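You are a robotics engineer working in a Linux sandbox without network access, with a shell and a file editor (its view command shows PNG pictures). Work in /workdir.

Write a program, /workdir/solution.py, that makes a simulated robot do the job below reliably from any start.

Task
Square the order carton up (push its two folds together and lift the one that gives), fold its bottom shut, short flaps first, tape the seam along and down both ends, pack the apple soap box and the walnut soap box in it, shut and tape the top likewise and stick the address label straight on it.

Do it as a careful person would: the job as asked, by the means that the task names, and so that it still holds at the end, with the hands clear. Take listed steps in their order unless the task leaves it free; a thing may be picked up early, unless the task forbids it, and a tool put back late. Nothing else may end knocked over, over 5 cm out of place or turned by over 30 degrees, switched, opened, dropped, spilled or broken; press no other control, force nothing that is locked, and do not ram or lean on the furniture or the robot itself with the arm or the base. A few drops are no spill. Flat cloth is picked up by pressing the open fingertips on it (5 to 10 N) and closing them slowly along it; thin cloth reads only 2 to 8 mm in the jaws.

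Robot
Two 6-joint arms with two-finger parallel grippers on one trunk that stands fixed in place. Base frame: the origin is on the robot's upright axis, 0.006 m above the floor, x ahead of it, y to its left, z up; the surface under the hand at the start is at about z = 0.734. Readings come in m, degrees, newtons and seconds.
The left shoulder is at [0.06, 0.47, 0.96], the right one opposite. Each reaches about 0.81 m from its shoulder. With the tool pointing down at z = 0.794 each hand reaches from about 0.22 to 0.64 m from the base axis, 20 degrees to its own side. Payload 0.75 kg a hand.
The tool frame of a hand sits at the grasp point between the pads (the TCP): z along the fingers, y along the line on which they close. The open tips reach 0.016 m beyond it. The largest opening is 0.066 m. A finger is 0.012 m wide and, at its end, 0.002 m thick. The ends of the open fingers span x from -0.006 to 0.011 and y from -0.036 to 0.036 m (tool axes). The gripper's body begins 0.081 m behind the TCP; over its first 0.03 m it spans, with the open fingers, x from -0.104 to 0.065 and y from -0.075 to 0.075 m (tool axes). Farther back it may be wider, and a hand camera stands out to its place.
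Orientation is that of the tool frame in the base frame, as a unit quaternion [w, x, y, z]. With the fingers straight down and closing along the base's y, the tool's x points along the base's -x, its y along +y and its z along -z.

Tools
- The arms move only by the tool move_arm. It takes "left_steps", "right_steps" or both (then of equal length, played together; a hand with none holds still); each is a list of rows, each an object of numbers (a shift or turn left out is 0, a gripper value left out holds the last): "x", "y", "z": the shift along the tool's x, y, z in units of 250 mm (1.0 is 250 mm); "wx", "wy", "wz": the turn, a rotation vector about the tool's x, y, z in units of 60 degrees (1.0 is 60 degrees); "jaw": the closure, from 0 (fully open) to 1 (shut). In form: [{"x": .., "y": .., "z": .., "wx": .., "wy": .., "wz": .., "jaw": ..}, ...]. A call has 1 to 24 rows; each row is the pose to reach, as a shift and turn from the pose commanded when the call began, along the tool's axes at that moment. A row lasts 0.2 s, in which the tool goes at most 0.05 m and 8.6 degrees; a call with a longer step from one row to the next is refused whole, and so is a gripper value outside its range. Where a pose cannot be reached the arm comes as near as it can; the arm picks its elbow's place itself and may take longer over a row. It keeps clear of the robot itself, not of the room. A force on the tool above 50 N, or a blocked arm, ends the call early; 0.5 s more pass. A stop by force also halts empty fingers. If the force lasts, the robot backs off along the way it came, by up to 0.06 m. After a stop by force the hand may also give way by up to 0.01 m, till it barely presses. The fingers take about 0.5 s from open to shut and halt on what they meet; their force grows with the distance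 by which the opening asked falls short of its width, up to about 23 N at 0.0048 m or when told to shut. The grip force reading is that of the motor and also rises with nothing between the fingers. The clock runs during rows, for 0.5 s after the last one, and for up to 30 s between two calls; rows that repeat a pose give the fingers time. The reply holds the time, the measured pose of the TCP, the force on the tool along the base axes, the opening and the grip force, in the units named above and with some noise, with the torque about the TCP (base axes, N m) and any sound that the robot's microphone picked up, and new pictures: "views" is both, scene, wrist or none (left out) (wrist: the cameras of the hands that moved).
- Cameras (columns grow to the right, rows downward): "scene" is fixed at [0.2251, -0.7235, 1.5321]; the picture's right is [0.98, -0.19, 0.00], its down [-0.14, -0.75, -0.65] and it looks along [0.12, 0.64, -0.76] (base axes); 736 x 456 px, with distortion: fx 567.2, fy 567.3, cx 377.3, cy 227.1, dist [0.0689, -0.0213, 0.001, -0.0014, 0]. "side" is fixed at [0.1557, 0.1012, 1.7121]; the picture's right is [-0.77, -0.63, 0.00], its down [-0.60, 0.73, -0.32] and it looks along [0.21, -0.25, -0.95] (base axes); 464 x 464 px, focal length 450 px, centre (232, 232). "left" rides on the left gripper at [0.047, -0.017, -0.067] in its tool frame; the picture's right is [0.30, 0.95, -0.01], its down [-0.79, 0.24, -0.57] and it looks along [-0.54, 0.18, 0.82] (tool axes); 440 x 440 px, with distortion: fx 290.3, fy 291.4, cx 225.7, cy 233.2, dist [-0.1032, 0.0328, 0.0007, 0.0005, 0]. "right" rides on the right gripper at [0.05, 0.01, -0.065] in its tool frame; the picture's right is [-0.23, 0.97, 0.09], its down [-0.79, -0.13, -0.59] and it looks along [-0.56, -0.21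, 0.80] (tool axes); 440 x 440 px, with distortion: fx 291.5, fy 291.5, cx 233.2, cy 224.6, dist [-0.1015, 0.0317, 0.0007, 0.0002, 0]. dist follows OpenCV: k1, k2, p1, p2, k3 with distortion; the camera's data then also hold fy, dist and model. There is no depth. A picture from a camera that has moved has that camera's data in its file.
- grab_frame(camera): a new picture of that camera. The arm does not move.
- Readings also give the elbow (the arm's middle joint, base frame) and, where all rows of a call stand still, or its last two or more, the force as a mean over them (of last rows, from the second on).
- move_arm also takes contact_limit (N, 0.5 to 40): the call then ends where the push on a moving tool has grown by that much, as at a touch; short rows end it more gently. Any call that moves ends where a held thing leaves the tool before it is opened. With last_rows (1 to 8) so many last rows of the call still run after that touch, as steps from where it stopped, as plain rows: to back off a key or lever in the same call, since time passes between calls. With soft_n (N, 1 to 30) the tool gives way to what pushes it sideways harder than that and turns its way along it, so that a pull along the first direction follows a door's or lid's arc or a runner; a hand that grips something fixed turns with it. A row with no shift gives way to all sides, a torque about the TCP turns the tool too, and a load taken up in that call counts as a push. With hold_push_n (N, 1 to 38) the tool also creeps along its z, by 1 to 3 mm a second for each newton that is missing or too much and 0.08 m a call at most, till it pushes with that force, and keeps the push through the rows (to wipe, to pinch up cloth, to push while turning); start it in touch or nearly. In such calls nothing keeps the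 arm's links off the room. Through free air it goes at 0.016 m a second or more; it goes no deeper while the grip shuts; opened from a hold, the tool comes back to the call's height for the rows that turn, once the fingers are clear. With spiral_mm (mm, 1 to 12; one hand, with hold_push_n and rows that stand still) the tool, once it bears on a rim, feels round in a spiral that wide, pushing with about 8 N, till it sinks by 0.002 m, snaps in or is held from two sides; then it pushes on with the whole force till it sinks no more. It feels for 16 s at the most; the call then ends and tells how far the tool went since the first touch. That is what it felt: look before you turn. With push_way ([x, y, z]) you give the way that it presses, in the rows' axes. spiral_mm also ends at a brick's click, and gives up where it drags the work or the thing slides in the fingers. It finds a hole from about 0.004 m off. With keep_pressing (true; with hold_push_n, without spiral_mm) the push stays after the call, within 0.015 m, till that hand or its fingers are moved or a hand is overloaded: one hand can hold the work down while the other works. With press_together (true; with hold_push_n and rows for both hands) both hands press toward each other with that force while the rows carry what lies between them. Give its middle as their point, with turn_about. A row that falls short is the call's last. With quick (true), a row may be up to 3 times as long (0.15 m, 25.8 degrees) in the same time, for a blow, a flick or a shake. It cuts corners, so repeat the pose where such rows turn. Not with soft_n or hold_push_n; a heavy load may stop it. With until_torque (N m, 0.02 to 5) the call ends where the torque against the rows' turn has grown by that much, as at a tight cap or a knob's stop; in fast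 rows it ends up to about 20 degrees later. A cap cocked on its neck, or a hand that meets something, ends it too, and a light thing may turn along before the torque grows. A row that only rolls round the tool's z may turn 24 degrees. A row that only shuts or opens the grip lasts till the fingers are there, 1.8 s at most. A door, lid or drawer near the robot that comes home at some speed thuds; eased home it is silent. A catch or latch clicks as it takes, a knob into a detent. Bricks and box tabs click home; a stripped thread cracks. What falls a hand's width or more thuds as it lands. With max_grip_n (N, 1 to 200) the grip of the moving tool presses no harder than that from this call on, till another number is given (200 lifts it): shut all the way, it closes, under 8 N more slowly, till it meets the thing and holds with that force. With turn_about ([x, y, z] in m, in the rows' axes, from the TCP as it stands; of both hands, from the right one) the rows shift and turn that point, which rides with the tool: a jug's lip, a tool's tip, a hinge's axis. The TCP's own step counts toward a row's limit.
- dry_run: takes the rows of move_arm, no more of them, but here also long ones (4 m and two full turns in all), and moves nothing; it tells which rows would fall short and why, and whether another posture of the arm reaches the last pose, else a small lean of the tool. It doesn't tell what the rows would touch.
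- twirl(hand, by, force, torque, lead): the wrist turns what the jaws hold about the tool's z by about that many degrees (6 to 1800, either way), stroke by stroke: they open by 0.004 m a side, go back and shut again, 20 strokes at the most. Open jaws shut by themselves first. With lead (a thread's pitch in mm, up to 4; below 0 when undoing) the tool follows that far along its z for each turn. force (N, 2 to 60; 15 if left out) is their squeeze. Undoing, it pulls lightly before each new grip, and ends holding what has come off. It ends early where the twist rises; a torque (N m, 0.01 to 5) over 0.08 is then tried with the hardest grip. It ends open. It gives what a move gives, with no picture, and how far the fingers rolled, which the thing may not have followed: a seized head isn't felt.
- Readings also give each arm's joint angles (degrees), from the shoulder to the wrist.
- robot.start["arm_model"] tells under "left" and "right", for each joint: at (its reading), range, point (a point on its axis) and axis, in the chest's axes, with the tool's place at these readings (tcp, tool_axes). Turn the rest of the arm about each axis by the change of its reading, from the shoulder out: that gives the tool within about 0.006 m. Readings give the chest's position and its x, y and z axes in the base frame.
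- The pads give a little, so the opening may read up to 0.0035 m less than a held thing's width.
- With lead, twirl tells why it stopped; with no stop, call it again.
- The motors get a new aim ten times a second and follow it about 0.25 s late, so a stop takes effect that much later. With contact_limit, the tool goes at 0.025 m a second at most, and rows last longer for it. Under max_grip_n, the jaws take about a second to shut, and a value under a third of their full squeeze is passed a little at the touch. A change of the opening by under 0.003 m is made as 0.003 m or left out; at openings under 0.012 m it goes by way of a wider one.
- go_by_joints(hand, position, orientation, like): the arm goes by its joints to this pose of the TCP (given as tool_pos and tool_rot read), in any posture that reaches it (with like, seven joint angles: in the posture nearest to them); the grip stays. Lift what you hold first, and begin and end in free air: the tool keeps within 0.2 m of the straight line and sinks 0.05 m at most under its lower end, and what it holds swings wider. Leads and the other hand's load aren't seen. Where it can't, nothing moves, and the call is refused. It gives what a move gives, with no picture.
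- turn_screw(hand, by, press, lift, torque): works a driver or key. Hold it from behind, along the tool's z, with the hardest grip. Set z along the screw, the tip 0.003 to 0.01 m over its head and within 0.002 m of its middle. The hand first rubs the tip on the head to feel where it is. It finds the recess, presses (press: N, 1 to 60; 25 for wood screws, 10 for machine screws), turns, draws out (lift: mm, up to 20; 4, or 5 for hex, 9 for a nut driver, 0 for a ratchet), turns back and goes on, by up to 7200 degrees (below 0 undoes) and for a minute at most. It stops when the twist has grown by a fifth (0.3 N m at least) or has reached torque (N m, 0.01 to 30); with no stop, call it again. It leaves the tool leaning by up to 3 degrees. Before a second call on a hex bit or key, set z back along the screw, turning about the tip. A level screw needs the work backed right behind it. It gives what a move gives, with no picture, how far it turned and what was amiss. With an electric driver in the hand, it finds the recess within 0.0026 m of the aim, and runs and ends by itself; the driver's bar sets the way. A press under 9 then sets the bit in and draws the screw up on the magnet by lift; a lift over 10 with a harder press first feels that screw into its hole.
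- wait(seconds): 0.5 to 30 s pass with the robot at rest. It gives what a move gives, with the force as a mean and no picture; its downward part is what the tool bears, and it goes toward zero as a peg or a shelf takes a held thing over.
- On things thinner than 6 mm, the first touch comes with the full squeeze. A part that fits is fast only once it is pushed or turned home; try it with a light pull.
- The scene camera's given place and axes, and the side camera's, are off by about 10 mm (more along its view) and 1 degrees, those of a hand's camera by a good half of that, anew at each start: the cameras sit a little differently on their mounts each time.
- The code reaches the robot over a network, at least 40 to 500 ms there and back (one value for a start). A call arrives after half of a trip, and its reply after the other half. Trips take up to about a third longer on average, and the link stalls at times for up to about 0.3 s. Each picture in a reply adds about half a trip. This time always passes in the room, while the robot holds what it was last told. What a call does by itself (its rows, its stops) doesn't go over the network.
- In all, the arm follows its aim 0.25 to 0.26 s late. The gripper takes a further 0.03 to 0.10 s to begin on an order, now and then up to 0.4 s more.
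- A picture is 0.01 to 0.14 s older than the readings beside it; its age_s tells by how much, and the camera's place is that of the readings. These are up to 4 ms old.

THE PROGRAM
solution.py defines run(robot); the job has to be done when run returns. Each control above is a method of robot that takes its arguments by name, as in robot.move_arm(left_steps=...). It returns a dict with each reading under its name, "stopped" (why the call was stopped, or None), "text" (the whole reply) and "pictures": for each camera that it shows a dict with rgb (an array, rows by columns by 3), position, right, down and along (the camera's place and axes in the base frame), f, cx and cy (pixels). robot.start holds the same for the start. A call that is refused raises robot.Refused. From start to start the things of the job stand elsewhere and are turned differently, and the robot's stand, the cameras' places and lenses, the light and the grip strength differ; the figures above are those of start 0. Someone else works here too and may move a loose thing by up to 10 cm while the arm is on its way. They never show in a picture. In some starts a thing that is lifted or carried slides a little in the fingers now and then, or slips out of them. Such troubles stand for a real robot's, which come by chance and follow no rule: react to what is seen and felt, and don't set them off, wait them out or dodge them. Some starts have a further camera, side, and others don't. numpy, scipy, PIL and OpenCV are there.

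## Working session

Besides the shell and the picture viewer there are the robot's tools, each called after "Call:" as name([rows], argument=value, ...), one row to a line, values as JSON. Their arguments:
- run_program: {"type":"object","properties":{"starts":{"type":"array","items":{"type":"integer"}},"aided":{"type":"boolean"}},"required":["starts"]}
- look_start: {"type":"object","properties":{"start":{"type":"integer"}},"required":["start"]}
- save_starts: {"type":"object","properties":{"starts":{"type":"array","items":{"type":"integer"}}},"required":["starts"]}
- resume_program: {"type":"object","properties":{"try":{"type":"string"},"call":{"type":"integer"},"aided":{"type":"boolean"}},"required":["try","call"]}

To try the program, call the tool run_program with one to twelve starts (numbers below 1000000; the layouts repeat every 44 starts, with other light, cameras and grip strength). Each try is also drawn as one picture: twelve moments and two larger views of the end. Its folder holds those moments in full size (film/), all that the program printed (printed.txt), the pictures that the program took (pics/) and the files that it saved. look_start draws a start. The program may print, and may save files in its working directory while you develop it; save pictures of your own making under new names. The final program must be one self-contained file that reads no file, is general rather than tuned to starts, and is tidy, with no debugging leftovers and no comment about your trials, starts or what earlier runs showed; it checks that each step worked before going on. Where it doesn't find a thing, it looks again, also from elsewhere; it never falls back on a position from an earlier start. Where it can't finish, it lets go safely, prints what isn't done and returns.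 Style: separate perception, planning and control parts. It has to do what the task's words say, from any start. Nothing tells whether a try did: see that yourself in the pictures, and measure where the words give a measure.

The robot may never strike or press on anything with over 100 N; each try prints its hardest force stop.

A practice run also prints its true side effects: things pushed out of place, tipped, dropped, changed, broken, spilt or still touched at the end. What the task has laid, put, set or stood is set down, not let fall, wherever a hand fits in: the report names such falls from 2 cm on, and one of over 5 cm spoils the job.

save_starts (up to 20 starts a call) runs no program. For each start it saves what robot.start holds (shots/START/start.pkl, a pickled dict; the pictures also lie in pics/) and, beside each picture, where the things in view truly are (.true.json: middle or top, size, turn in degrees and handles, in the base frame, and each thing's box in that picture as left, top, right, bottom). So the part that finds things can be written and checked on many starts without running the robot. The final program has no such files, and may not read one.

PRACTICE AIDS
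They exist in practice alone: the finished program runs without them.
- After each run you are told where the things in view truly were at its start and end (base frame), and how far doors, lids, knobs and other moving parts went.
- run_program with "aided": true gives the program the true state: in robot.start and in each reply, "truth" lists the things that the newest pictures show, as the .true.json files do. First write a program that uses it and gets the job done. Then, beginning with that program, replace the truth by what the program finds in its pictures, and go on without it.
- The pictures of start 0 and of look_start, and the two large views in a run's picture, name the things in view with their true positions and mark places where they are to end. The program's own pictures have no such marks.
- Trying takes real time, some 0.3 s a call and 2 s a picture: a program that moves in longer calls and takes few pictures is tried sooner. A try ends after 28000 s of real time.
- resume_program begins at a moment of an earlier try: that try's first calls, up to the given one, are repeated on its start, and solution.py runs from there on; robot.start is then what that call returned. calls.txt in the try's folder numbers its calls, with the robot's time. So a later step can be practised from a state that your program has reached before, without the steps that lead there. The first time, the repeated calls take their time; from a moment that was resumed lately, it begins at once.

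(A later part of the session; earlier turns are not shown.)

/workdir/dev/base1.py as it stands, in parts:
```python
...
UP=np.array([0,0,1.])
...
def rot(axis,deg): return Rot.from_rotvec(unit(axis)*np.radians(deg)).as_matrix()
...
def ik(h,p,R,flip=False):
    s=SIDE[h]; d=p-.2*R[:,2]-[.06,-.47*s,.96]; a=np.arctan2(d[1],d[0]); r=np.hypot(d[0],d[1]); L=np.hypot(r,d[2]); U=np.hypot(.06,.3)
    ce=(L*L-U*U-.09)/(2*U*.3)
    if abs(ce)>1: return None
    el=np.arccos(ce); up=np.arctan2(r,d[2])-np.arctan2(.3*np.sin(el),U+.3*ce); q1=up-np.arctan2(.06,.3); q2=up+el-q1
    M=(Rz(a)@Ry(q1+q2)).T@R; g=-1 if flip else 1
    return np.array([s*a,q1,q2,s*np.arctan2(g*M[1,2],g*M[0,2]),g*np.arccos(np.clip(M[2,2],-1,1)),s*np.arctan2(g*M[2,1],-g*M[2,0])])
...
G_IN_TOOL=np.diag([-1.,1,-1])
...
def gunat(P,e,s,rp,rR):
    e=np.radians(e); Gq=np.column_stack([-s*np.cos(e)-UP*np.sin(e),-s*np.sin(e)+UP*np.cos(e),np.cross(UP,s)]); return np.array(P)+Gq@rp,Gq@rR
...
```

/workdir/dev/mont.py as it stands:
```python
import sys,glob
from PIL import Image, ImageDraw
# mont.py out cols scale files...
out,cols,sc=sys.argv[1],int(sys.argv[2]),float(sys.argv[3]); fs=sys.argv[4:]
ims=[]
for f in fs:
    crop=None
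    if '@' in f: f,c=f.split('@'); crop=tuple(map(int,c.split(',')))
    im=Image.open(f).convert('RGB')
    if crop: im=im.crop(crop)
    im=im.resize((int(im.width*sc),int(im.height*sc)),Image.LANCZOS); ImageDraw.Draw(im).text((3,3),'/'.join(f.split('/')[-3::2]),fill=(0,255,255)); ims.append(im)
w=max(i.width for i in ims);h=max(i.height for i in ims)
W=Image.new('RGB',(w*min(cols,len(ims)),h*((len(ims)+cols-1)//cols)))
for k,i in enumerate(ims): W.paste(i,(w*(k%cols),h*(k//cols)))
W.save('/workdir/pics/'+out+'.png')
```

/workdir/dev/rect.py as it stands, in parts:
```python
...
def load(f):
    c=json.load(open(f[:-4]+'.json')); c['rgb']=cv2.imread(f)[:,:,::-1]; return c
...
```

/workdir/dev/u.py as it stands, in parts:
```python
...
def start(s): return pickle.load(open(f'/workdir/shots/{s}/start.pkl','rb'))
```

```bash
cd /workdir
grep -c rip runs/039_start3/printed.txt; python3 - <<'E'
import pickle,numpy as np
exec(open('dev/base1.py').read())
st=pickle.load(open('shots/3/start.pkl','rb'))
for h in('left','right'): print([j['range'] for j in st['arm_model'][h]['joints']] if 'joints' in st['arm_model'][h] else st['arm_model'][h])
for piv in(0,35):
  rR=rot([0,1,0],-piv)@G_IN_TOOL; rp=np.array([-.192,.03,0])
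  for ctr in([.36,-.13,.915],[.40,-.2,.915]):
    for az in(120,140,160,180,200):
        s=np.array([np.cos(np.radians(az)),np.sin(np.radians(az)),0]); out=[]
        for a,z,e in((-.125,-.055,85),(-.11,.015,85),(0,.015,65),(.11,.015,50),(.125,-.055,40)):
            q=ik('right',*gunat(np.array(ctr)+s*a+UP*z,e,s,rp,rR)); out.append('x' if q is None else ' '.join('%4d'%v for v in np.degrees(q)))
        print(piv,ctr[:2],az,' | '.join(out))
E
python3 dev/mont.py m 3 1.0 $(ls runs/040_start3/pics/*.png | tail -3)
```

```text
0
{'at': [41.57, 11.1, 0.01, 83.33, 0.11, 86.49, 41.41], 'range': [[-175.0, 175.0], [-104.0, 70.0], [0.0, 0.0], [2.0, 178.0], [-175.0, 175.0], [-105.0, 126.0], [-175.0, 175.0]], 'point': [[0.06, 0.47, -0.048], [0.06, 0.47, 0.0], [0.06, 0.47, 0.0], [0.1469, 0.3929, 0.2829], [0.2961, 0.2606, 0.2675], [0.3707, 0.1944, 0.2597], [0.3693, 0.1954, 0.155]], 'axis': [[0.0, 0.0, -1.0], [0.6636, 0.7481, 0.0], [0.0, 0.0, 0.0], [0.6636, 0.7481, 0.0], [-0.7459, 0.6616, 0.0773], [0.6635, 0.7482, -0.0018], [0.0133, -0.0093, 0.9999]], 'slides': [False, False, False, False, False, False, False], 'tcp': [0.3681, 0.1963, 0.06], 'tool_axes': [[-0.9999, 0.0018, 0.0125], [0.0019, 1.0, 0.0093], [-0.0125, 0.0093, -0.9999]]}
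{'at': [54.6, 28.4, 0.0, 62.04, -0.1, 90.57, 54.37], 'range': [[-175.0, 175.0], [-104.0, 70.0], [0.0, 0.0], [2.0, 178.0], [-175.0, 175.0], [-105.0, 126.0], [-175.0, 175.0]], 'point': [[0.06, -0.47, -0.0481], [0.06, -0.47, 0.0], [0.06, -0.47, 0.0], [0.173, -0.311, 0.2356], [0.2888, -0.148, 0.234], [0.3468, -0.0664, 0.2333], [0.3459, -0.0681, 0.1286]], 'axis': [[0.0, 0.0, 1.0], [-0.8152, 0.5792, 0.0], [0.0, 0.0, 0.0], [-0.8152, 0.5792, 0.0], [0.5792, 0.8151, -0.0076], [-0.8152, 0.5792, -0.0018], [-0.0087, -0.0153, -0.9998]], 'slides': [False, False, False, False, False, False, False], 'tcp': [0.3451, -0.0695, 0.0336], 'tool_axes': [[-1.0, -0.0033, 0.0079], [-0.0034, 0.9999, -0.0153], [-0.0079, -0.0153, -0.9999]]}
0 [0.36, -0.13] 120   31   -8  142 -177   44   -6 |   35  -17  135 -168   28  -14 |   70   -3  122 -119   48  -74 |   87   18   97 -105   60 -100 |   89   32   92 -108   65 -100
0 [0.36, -0.13] 140   19    2  130  138   50   23 |   22   -7  125  131   38   36 |   59  -11  131 -161   31  -41 |   88    1  120 -124   48  -84 |   93   17  120 -127   60  -82
0 [0.36, -0.13] 160   16   15  111  113   61   42 |   17    6  108  108   56   54 |   43  -13  133  134   39   13 |   81  -15  139 -160   35  -56 |   91    2  144 -154   59  -63
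0 [0.36, -0.13] 180   17   28   89   98   74   55 |   18   20   88   96   72   65 |   29   -7  126  105   64   31 |   57  -28  149  129   43    1 |   71  -11  161  158   61  -39
0 [0.36, -0.13] 200   21   43   63   90   88   68 |   21   35   62   90   88   76 |   22    3  113   91   87   37 |   25  -23  146   92   85   16 |   26  -12  161   95   86  -20
0 [0.4, -0.2] 120   12   -6  140  155   47   12 |   15  -16  134  151   31   20 |   57  -11  131 -134   39  -63 |   80    7  112 -113   56  -92 |   84   23  110 -116   64  -90
0 [0.4, -0.2] 140    5    6  124  123   57   33 |    7   -3  120  116   49   47 |   41  -17  137  163   30  -10 |   78   -9  133 -135   43  -75 |   86    8  135 -137   61  -73
0 [0.4, -0.2] 160    4   19  105  104   69   47 |    5   10  102  100   66   59 |   24  -14  134  115   52   26 |   64  -27  149  169   32  -31 |   78   -7  157 -170   60  -54
0 [0.4, -0.2] 180    8   32   82   93   82   59 |    8   24   81   92   81   68 |   13   -5  124   96   78   34 |   28  -33  152  104   65   17 |   38  -19  168  124   71  -24
0 [0.4, -0.2] 200   13   47   55   88   96   72 |   13   40   54   89   96   79 |   10    6  109   85   98   38 |    2  -18  142   80  104   14 |   -1   -7  157   71  100  -21
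35 [0.36, -0.13] 120   33  -14  123  -19   17 -163 |   36  -17  112  -16   31 -166 |   72    1   96  -57   60 -129 |   88   30   60  -63   82 -138 |   91   45   53  -68   86 -137
35 [0.36, -0.13] 140   24   -4  112   46   25  117 |   26   -8  103   29   34  137 |   67  -10  108  -49   38 -147 |   93    8   93  -66   64 -134 |   98   22   94  -75   69 -124
35 [0.36, -0.13] 160   21    8   97   55   44   97 |   22    3   89   46   51  111 |   56  -17  115   -5   23  157 |   94  -12  117  -68   46 -138 |  104    1  124  -87   55 -115
35 [0.36, -0.13] 180   22   21   77   55   63   91 |   23   17   69   51   69  101 |   41  -17  115   47   37   91 |   84  -33  135  -47   23 -171 |  103  -22  149 -101   38 -112
35 [0.36, -0.13] 200   25   37   51   54   83   90 |   25   35   41   54   89   99 |   30  -10  109   59   62   66 |   44  -45  141   57   44   65 |   62  -52  163   86   17   30
35 [0.4, -0.2] 120   16  -13  122   27   18  141 |   19  -16  111   11   30  160 |   62   -8  106  -56   50 -135 |   82   16   82  -65   74 -133 |   86   30   80  -71   77 -127
35 [0.4, -0.2] 140   10   -1  109   55   36  102 |   12   -5  100   41   43  119 |   53  -17  116  -36   29 -166 |   87   -4  109  -68   57 -133 |   94   10  112  -80   64 -118
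35 [0.4, -0.2] 160   10   11   92   57   54   91 |   11    7   84   50   60  103 |   38  -21  119   28   27  117 |   85  -25  129  -65   39 -146 |   98  -11  139  -91   51 -113
35 [0.4, -0.2] 180   12   25   71   55   72   87 |   13   21   64   53   78   96 |   24  -18  116   56   51   76 |   62  -47  141    8   21  124 |   90  -42  160  -97   26 -125
35 [0.4, -0.2] 200   17   40   45   55   91   87 |   17   39   33   56   98   98 |   15   -8  107   59   75   58 |    8  -44  140   64   76   44 |    0  -53  164   72   75   17
```

View /workdir/pics/m.png

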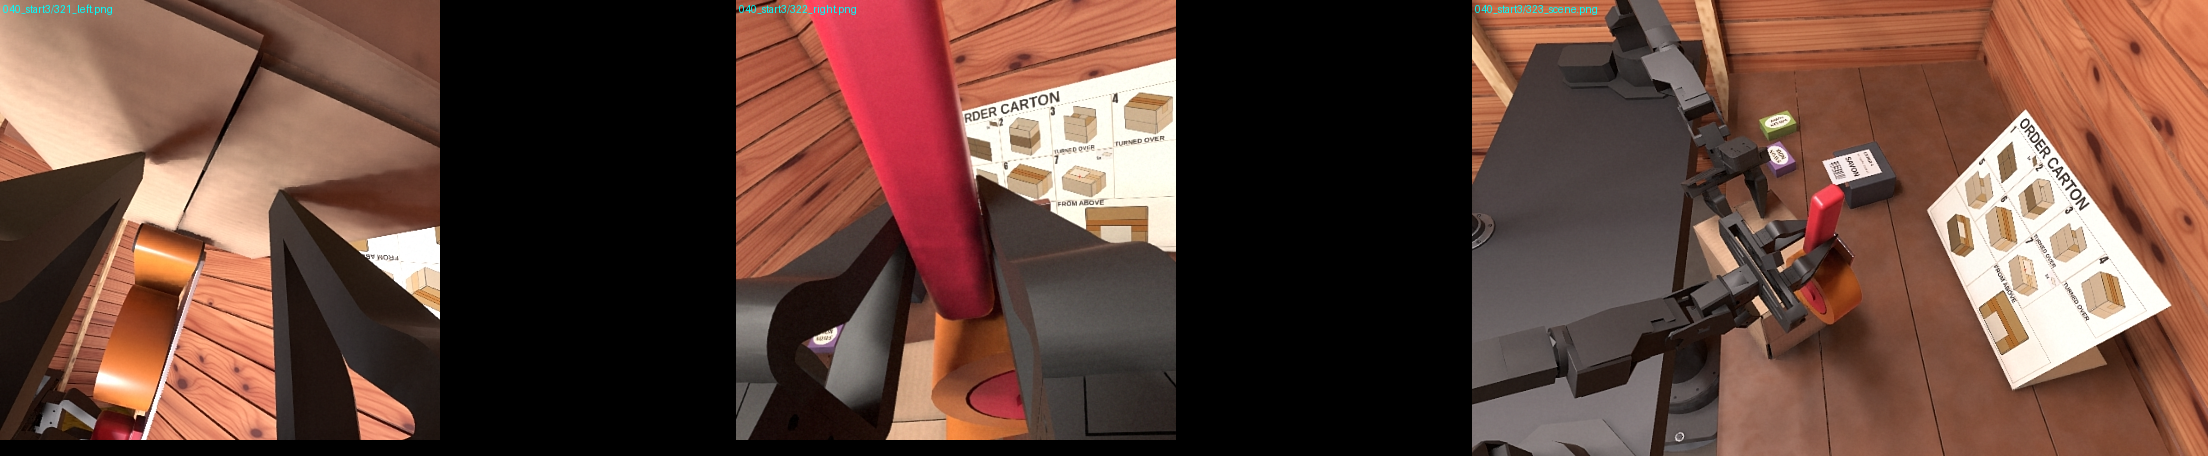

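```bash
cd /workdir && ls && ls runs | tail -8 && cat dev/base1.py
```

```text
dev
pics
runs
shots
solution.py
start0
033_start3
034_start3
035_start3
036_start3
037_start3
038_start3
039_start3
040_start3
import numpy as np, pickle, time, json
from scipy.spatial.transform import Rotation as Rot
np.set_printoptions(precision=4, suppress=True, linewidth=200)
UP=np.array([0,0,1.])
def unit(v):
    v=np.asarray(v,float); return v/np.linalg.norm(v)
def q2R(q): return Rot.from_quat([q[1],q[2],q[3],q[0]]).as_matrix()
def R2q(R):
    q=Rot.from_matrix(R).as_quat(); return [float(q[3]),float(q[0]),float(q[1]),float(q[2])]
def frame(z,y):
    z=unit(z); y=np.asarray(y,float); y=unit(y-z*(y@z)); return np.column_stack([np.cross(y,z),y,z])
def rot(axis,deg): return Rot.from_rotvec(unit(axis)*np.radians(deg)).as_matrix()
class Ctl:
    def __init__(s,robot):
        s.r=robot; s.last=robot.start; s.log=[]
        s.cmd={h:s.pose(h) for h in('left','right')}
        s.show=['order carton']; s.T={}; s.note(robot.start)
        if s.last['clock']>0:
            import glob
            E=[json.loads(l) for f in glob.glob('/workdir/runs/*/cmd.txt') for l in open(f)]
            k=s.key(); E=[(np.abs(np.array(e['k'])-k).max(),i,e) for i,e in enumerate(E)]
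            if E and min(E)[0]<.002: s.cmd={h:(np.array(v[0]),np.array(v[1])) for h,v in min(E)[2]['c'].items()}
            else: print('NO CMD RECORD')
    def key(s): return [s.last['clock']*.002,*s.last['left_tool_pos'],*s.last['right_tool_pos']]
    def rec(s):
        with open('cmd.txt','a') as f: f.write(json.dumps(dict(k=[float(x) for x in s.key()],c={h:[v[0].tolist(),v[1].tolist()] for h,v in s.cmd.items()}))+'\n')
    def note(s,r):
        s.seen=set()
        for t in r.get('truth') or []:
            n=t['name'].replace('order carton ',''); s.T[n]=t; s.seen.add(n)
    def pose(s,h): return np.array(s.last[h+'_tool_pos']),q2R(s.last[h+'_tool_rot'])
    def rep(s,hs,tag=''):
        for h in hs:
            pm,Rm=s.pose(h); p,R=s.cmd[h]
            print(tag,h[0],'at',pm.round(3),'err',((pm-p)*1e3).round(0),np.degrees(Rot.from_matrix(Rm@R.T).as_rotvec()).round(1),'F',s.last[h+'_wrist_force'],'gap',s.last[h+'_finger_gap'],'t',s.last['clock'],s.last['stopped'] or '',[ (k,v) for k,v in s.last.items() if 'sound' in k or 'heard' in k] or '')
    def joints(s,h,p,R,flip=None):
        kw={} if flip is None else dict(like=[float(x) for x in np.insert(np.degrees(ik(h,p,R,flip)),2,0)])
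        s.last=s.r.go_by_joints(hand=h,position=[float(x) for x in p],orientation=R2q(R),**kw); s.cmd[h]=(np.array(p,float),R); s.rep([h],'J'); s.rec()
    def move(s,left=None,right=None,jaw={},step=0.04,turn=8,quiet=False,**kw):
        W={h:(w if isinstance(w,list) else [w]) for h,w in(('left',left),('right',right)) if w is not None}
        path={h:[] for h in W}; cur=dict(s.cmd)
        for i in range(max(len(w) for w in W.values())):
            tg={h:w[min(i,len(w)-1)] for h,w in W.items()}
            tg={h:(np.array(p,float),cur[h][1] if R is None else R) for h,(p,R) in tg.items()}
            rv={h:Rot.from_matrix(cur[h][1].T@tg[h][1]).as_rotvec() for h in W}
            n=int(max(max(1,np.ceil(np.linalg.norm(tg[h][0]-cur[h][0])/step),np.ceil(np.degrees(np.linalg.norm(rv[h]))/turn)) for h in W))
            for h in W:
                p0,R0=cur[h]; path[h]+=[(p0+(tg[h][0]-p0)*k/n,R0@Rot.from_rotvec(rv[h]*k/n).as_matrix()) for k in range(1,n+1)]; cur[h]=tg[h]
        N=len(next(iter(path.values())))
        for h in W:
            q0=np.radians(np.delete(s.last[h+'_joint angles'],2))
            for k,(p,R) in enumerate(path[h]):
                qs=[ik(h,p,R,f) for f in(False,True)]
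                if qs[0] is None: raise RuntimeError(f'{h} out of reach at {k}/{N} {p}')
                q=min((q0+(q-q0+np.pi)%(2*np.pi)-np.pi for q in qs),key=lambda q:abs(q-q0).sum())
                if (q<LIM[:,0]).any() or (q>LIM[:,1]).any(): raise RuntimeError(f'{h} joint limit at {k}/{N} {p} {np.degrees(q)}')
                q0=q
        for i in range(0,N,24):
            a={}
            for h in W:
                p0,A=s.cmd[h]; rows=[]
                for q,Q in path[h][i:i+24]:
                    d=A.T@(q-p0)/.25; w=np.degrees(Rot.from_matrix(A.T@Q).as_rotvec())/60
                    row=dict(zip(('x','y','z','wx','wy','wz'),map(float,[*d,*w])))
                    if h in jaw: row['jaw']=float(jaw[h])
                    rows.append(row)
                a[h+'_steps']=rows; s.cmd[h]=(q,Q)
            s.last=s.r.move_arm(**a,**kw)
            for l in s.last['text'].split('\n'):
                if l and not l.startswith(('clock','left_','right_','chest','left joints','right joints')): print('TEXT',l[:200])
            if s.last['stopped']:
                for h in W: s.cmd[h]=s.pose(h)
                break
        s.rec()
        if not quiet or s.last['stopped']: s.rep(W)
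        return s.last
    def q(s,h): return np.radians(np.delete(s.last[h+'_joint angles'],2))
    def jmove(s,h,*qs,**kw):
        q0=s.q(h); W=[]
        for q in qs:
            n=int(np.ceil(np.degrees(np.linalg.norm(q-q0))/6)); W+=[fk(h,q0+(q-q0)*k/n) for k in range(1,n+1)]; q0=q
        print('jmove',len(W),'lowest',min(p[2] for p,R in W).round(3)); s.move(**{h:W},step=.048,turn=8.4,**kw); print('  q err',np.degrees(s.q(h)-q0).round(0))
    def grip(s,h,j,n=3,**kw): return s.move(**{h:[s.cmd[h]]*n},jaw={h:j},**kw)
    def look(s,*cams):
        seen=set()
        for c in cams:
            r=s.r.grab_frame(camera=c); s.note(r); seen|=s.seen
            s.log.append(dict(cam=c,pic={k:v for k,v in r['pictures'][c].items() if k!='rgb'},truth=r.get('truth'),read={k:v for k,v in s.last.items() if k not in('pictures','text','truth')},cmd=dict(s.cmd)))
        s.seen=seen; s.save()
    def angles(s,tag=''):
        print('  >>',tag,' '.join(''.join(w[0] for w in n.replace('back','K').split())+'=%g'%s.T[n]['now'] for n in sorted(s.seen) if abs(s.T[n].get('now',0))>1),
              *[(n[:12],s.T[n]['centre'],s.T[n].get('yaw'),s.T[n].get('tilt',s.T[n].get('axis'))) for n in s.show if n in s.seen])
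    def save(s): pickle.dump(s.log,open('log.pkl','wb'))
SIDE={'left':-1,'right':1}
LIM=np.radians([[-175,175],[-104,70],[2,178],[-175,175],[-105,126],[-175,175]])
def Rz(a): c,s=np.cos(a),np.sin(a); return np.array([[c,-s,0],[s,c,0],[0,0,1.]])
def Ry(a): c,s=np.cos(a),np.sin(a); return np.array([[c,0,s],[0,1.,0],[-s,0,c]])
def fk(h,q):
    s=SIDE[h]; S=np.array([.06,-.47*s,.96]); A=Rz(s*q[0]); e=S+A@Ry(q[1])@[.06,0,.3]; B=A@Ry(q[1]+q[2]); w=e+.3*B[:,2]
    R=B@Rz(s*q[3])@Ry(q[4])@Rz(s*q[5]); return w+.2*R[:,2],R
def ik(h,p,R,flip=False):
    s=SIDE[h]; d=p-.2*R[:,2]-[.06,-.47*s,.96]; a=np.arctan2(d[1],d[0]); r=np.hypot(d[0],d[1]); L=np.hypot(r,d[2]); U=np.hypot(.06,.3)
    ce=(L*L-U*U-.09)/(2*U*.3)
    if abs(ce)>1: return None
    el=np.arccos(ce); up=np.arctan2(r,d[2])-np.arctan2(.3*np.sin(el),U+.3*ce); q1=up-np.arctan2(.06,.3); q2=up+el-q1
    M=(Rz(a)@Ry(q1+q2)).T@R; g=-1 if flip else 1
    return np.array([s*a,q1,q2,s*np.arctan2(g*M[1,2],g*M[0,2]),g*np.arccos(np.clip(M[2,2],-1,1)),s*np.arctan2(g*M[2,1],-g*M[2,0])])
from scipy.optimize import least_squares
def gunpose(g,G0):
    o=np.array(g['centre']); hd=np.array(g['handles'][0])-o
    def res(w):
        G=Rot.from_rotvec(w).as_matrix()@G0
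        return [*((G@[-.094,-.0175,0]-hd)*1e3),np.degrees(np.arccos(G[2,2]))-g['tilt'],((np.degrees(np.arctan2(G[1,0],G[0,0]))-g['yaw']+180)%360-180)*np.hypot(*G[:2,0]),*(w*.1)]
    s=least_squares(res,np.full(3,.01)); G=Rot.from_rotvec(s.x).as_matrix()@G0
    if s.cost>3: print('gunpose poor',s.fun)
    return o+G@[.141,-.05,0],G
G_IN_TOOL=np.diag([-1.,1,-1])
def inhand(c,tag=''):
    p,R=c.pose('right'); P,G=gunpose(c.T['red tape gun'],R@G_IN_TOOL); rp,rR=G.T@(p-P),G.T@R
    print('  G',tag,'roller',P.round(3),'elev %.0f'%np.degrees(np.arctan2(-G[2,0],G[2,1])),'w',G[:,2].round(2),'tcp in gun',(rp*1e3).round(0),'rot',np.degrees(Rot.from_matrix(rR@G_IN_TOOL).as_rotvec()).round(0),'' if 'red tape gun' in c.seen else 'STALE')
    return rp,rR
def lean(h,p,tilt,y):
    d=unit((np.array(p)-[.06,-.47*SIDE[h],0])*[1,1,0]); return frame(d*np.tan(np.radians(tilt))-UP,y)
def tip(p,R): return np.array(p)-.0135*R[:,2],R
def jac(h,q):
    p,R=fk(h,q); J=np.zeros((6,6))
    for i in range(6):
        d=np.zeros(6); d[i]=1e-6; p1,R1=fk(h,q+d); J[:3,i]=(p1-p)/1e-6; J[3:,i]=Rot.from_matrix(R1@R.T).as_rotvec()/1e-6
    return J
KJ=np.array([68,220,200,30,50,6.])
def push(h,pose,F,hidden=.0005):
    p,R=pose; J=jac(h,ik(h,p,R)); d=J@(J[:3].T@F/KJ); return p+d[:3]+hidden*np.array(F),Rot.from_rotvec(d[3:]).as_matrix()@R
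def fold(c,names,side,F,Rs,stops,r=.062,back=True,jaw=0):
    H={h:np.array(c.T[n]['pivot']) for h,n in names.items()}; mid=(H['left']+H['right'])/2; N={h:unit(mid-H[h]) for h in H}
    H={h:H[h]+np.cross(N[h],UP)*side for h in H}
    def at(h,a,F):
        a=np.radians(a); return push(h,tip(H[h]+r*(N[h]*np.sin(a)+UP*np.cos(a)),Rs[h]),F*(N[h]*np.cos(a)-UP*np.sin(a)))
    c.move(**{h:[tip(H[h]-N[h]*.04+UP*z,Rs[h]) for z in(.115,.06)] for h in H},jaw={'left':jaw,'right':jaw},step=.03,quiet=True)
    a0=-10
    for a1 in stops:
        c.move(**{h:[at(h,a,F*np.clip((a+10)/30,0,1)) for a in range(a0,a1+1,5)] for h in H},quiet=a1<60); a0=a1+5; c.look('left','right','scene'); c.angles(a1)
    if back: c.move(**{h:[at(h,a,0) for a in(90,60,40)]+[tip(H[h]+N[h]*.03+UP*.115,Rs[h])] for h in H},step=.015,quiet=True); c.look('left','right','scene'); c.angles()
def bend(c,h,name,stops,sg=1,r=.045):
    f=c.T[name]; H=np.array(f['pivot']); mid=(np.array(c.T['left wall']['centre'])+c.T['right wall']['centre'])/2
    n=unit(np.cross(f['axis'],UP)); n*=np.sign(n@(mid-H)); ax=np.cross(UP,n); a0=int(f['now'])
    def at(a,r=r): A=rot(ax,a); return H+A@(UP*r-n*.002),A@frame(-UP,sg*n)
    c.move(**{h:[at(a0,.12),at(a0)]},jaw={h:.3},step=.02,quiet=True); c.grip(h,1,quiet=True); c.look(h,'scene'); c.angles('pinched')
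    for a1 in stops:
        c.move(**{h:[at(a) for a in np.linspace(a0,a1,6)[1:]]}); a0=a1; c.look(h,'scene'); c.angles(a1)
    c.grip(h,.3,quiet=True); c.move(**{h:at(a0,.125)},step=.02,quiet=True); c.look(h,'scene'); c.angles('free')
def shoulder(h): return np.array([.06,-.47*SIDE[h],.96])
def padfold(c,names,stops,F=4,r=.058,lam=(20,27),jaw=.55,side={},sg={},a0=-10,leave=True,shift={}):
    H={h:np.array(c.T[n]['pivot']) for h,n in names.items()}; mid=(H['left']+H['right'])/2; N={h:unit(mid-H[h]) for h in H}; H={h:H[h]+shift.get(h,0) for h in H}
    def at(h,a,F,out=0,up=0):
        t=np.cross(N[h],UP); t*=np.sign(t@(H[h]-shoulder(h))); l=np.radians(np.interp(a,[50,90],lam))
        z=N[h]*np.sin(l)-UP*np.cos(l); y=N[h]*np.cos(l)+UP*np.sin(l)
        R=frame(z+t*np.tan(np.radians(side.get(h,0))),y*sg[h]); off=y*.033*(1-jaw)
        a=np.radians(a); return push(h,tip(H[h]+off+r*(N[h]*np.sin(a)+UP*np.cos(a))-N[h]*out+UP*(up+.005),R),F*(N[h]*np.cos(a)-UP*np.sin(a)))
    if a0<0:
        c.move(**{h:[at(h,0,0,.012,z) for z in(.04,0)] for h in H},jaw={'left':jaw,'right':jaw},step=.03,quiet=True)
        c.look('left','right','scene'); c.angles()
    for a1 in stops:
        c.move(**{h:[at(h,a,F*np.clip((a+5)/15,0,1)) for a in np.linspace(a0,a1,int(abs(a1-a0)/3)+1)[1:]] for h in H},quiet=a1<60); a0=a1; c.look('left','right','scene'); c.angles(a1)
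        if c.last['stopped']: break
    if leave: c.move(**{h:[at(h,min(a0,70),0),at(h,40,0,0,.01),at(h,20,0,0,.04)] for h in H},step=.015,quiet=True); c.look('left','right','scene'); c.angles()
def boxframe(c):
    s=unit(np.cross(c.T['front bottom flap']['axis'],UP)); t=s*np.sign(s@(np.array(c.T['back bottom flap']['pivot'])-c.T['front bottom flap']['pivot']))
    return (np.array(c.T['back bottom flap']['pivot'])+c.T['front bottom flap']['pivot'])/2,np.cross(UP,t),t
def fork(c,stops,ins=.036,lam=50,depth=.011):
    o,s,t=boxframe(c); E=dict(left=1,right=-1); l=np.radians(lam)
    def at(h,rho,ti,z,g):
        e=E[h]; n=t*e; R=frame(-s*e*np.sin(l)-UP*np.cos(l),t*e); A=rot(np.cross(UP,n),rho)
        P=o+s*e*(.112-ins)+n*(ti-.077)+UP*z
        return tip(P-A@n*g/2,A@R)
    q1=ik('right',*at('right',0,.022,.15,.044),True); q0=c.q('right'); qa=np.r_[np.radians([-10,-10,110]),q1[3],.6,q1[5]]; qb=qa.copy(); qb[4]=-.7
    c.jmove('right',qa,qb,q1)
    c.move(**{h:at(h,0,.022,.15,.044) for h in E},jaw=dict(left=.33,right=.33),quiet=True); c.look('left','right','scene'); c.angles('above'); print(o,s); o,s,t=boxframe(c); print(o,s)
    c.move(**{h:at(h,0,.022,.10,.044) for h in E},quiet=True)
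    c.move(**{h:[at(h,0,.022,z,.044) for z in(.03,-depth)] for h in E},step=.015); c.look('left','right','scene'); c.angles('in')
    c.move(**{h:[at(h,0,.010,-depth,.02)]*3 for h in E},jaw=dict(left=.7,right=.7),quiet=True); r0=0
    for r1 in stops:
        c.move(**{h:[at(h,r,np.interp(r,[0,30],[.01,.004]),-depth,.02) for r in np.linspace(r0,r1,6)[1:]] for h in E}); r0=r1; c.look('left','right','scene'); c.angles(r1)
    c.r.wait(seconds=8)
    c.move(**{h:(c.cmd[h][0]+s*E[h]*.04-c.cmd[h][1][:,2]*.03,None) for h in E},step=.01,quiet=True); c.look('left','right','scene'); c.angles('out')
def getgun(c):
    g=c.T['red tape gun']; G=Rz(np.radians(g['yaw'])); u,v=G[:,0],G[:,1]; p=np.array(g['centre'])-.05*u-.0175*v-UP*.002; R=frame(-UP,v)
    c.move(right=[(p+UP*.08,R)],jaw=dict(right=0),quiet=True); c.move(right=(p,R),step=.02,quiet=True); c.grip('right',1,quiet=True)
    c.move(right=(p+UP*.12+u*.03,R),step=.01,quiet=True); c.move(right=(p+UP*.32-u*.1,R),step=.02); c.look('right','scene'); return inhand(c)
def gunat(P,e,s,rp,rR):
    e=np.radians(e); Gq=np.column_stack([-s*np.cos(e)-UP*np.sin(e),-s*np.sin(e)+UP*np.cos(e),np.cross(UP,s)]); return np.array(P)+Gq@rp,Gq@rR
def taper(c):
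    o,s,t=boxframe(c); rp,rR=inhand(c)
    def go(a,z,e,look=True,y=0,**k):
        c.move(right=gunat(o+s*a+UP*z+t*y,e,s,rp,rR),**k)
        if look:
            c.look('left','right','scene'); r=inhand(c); c.angles(); P,G=gunpose(c.T['red tape gun'],c.pose('right')[1]@G_IN_TOOL); o1,s1,t1=boxframe(c); print('   roller in box',((P-o1)@np.array([s1,t1,UP]).T*1e3).round()); return r
    return go
```

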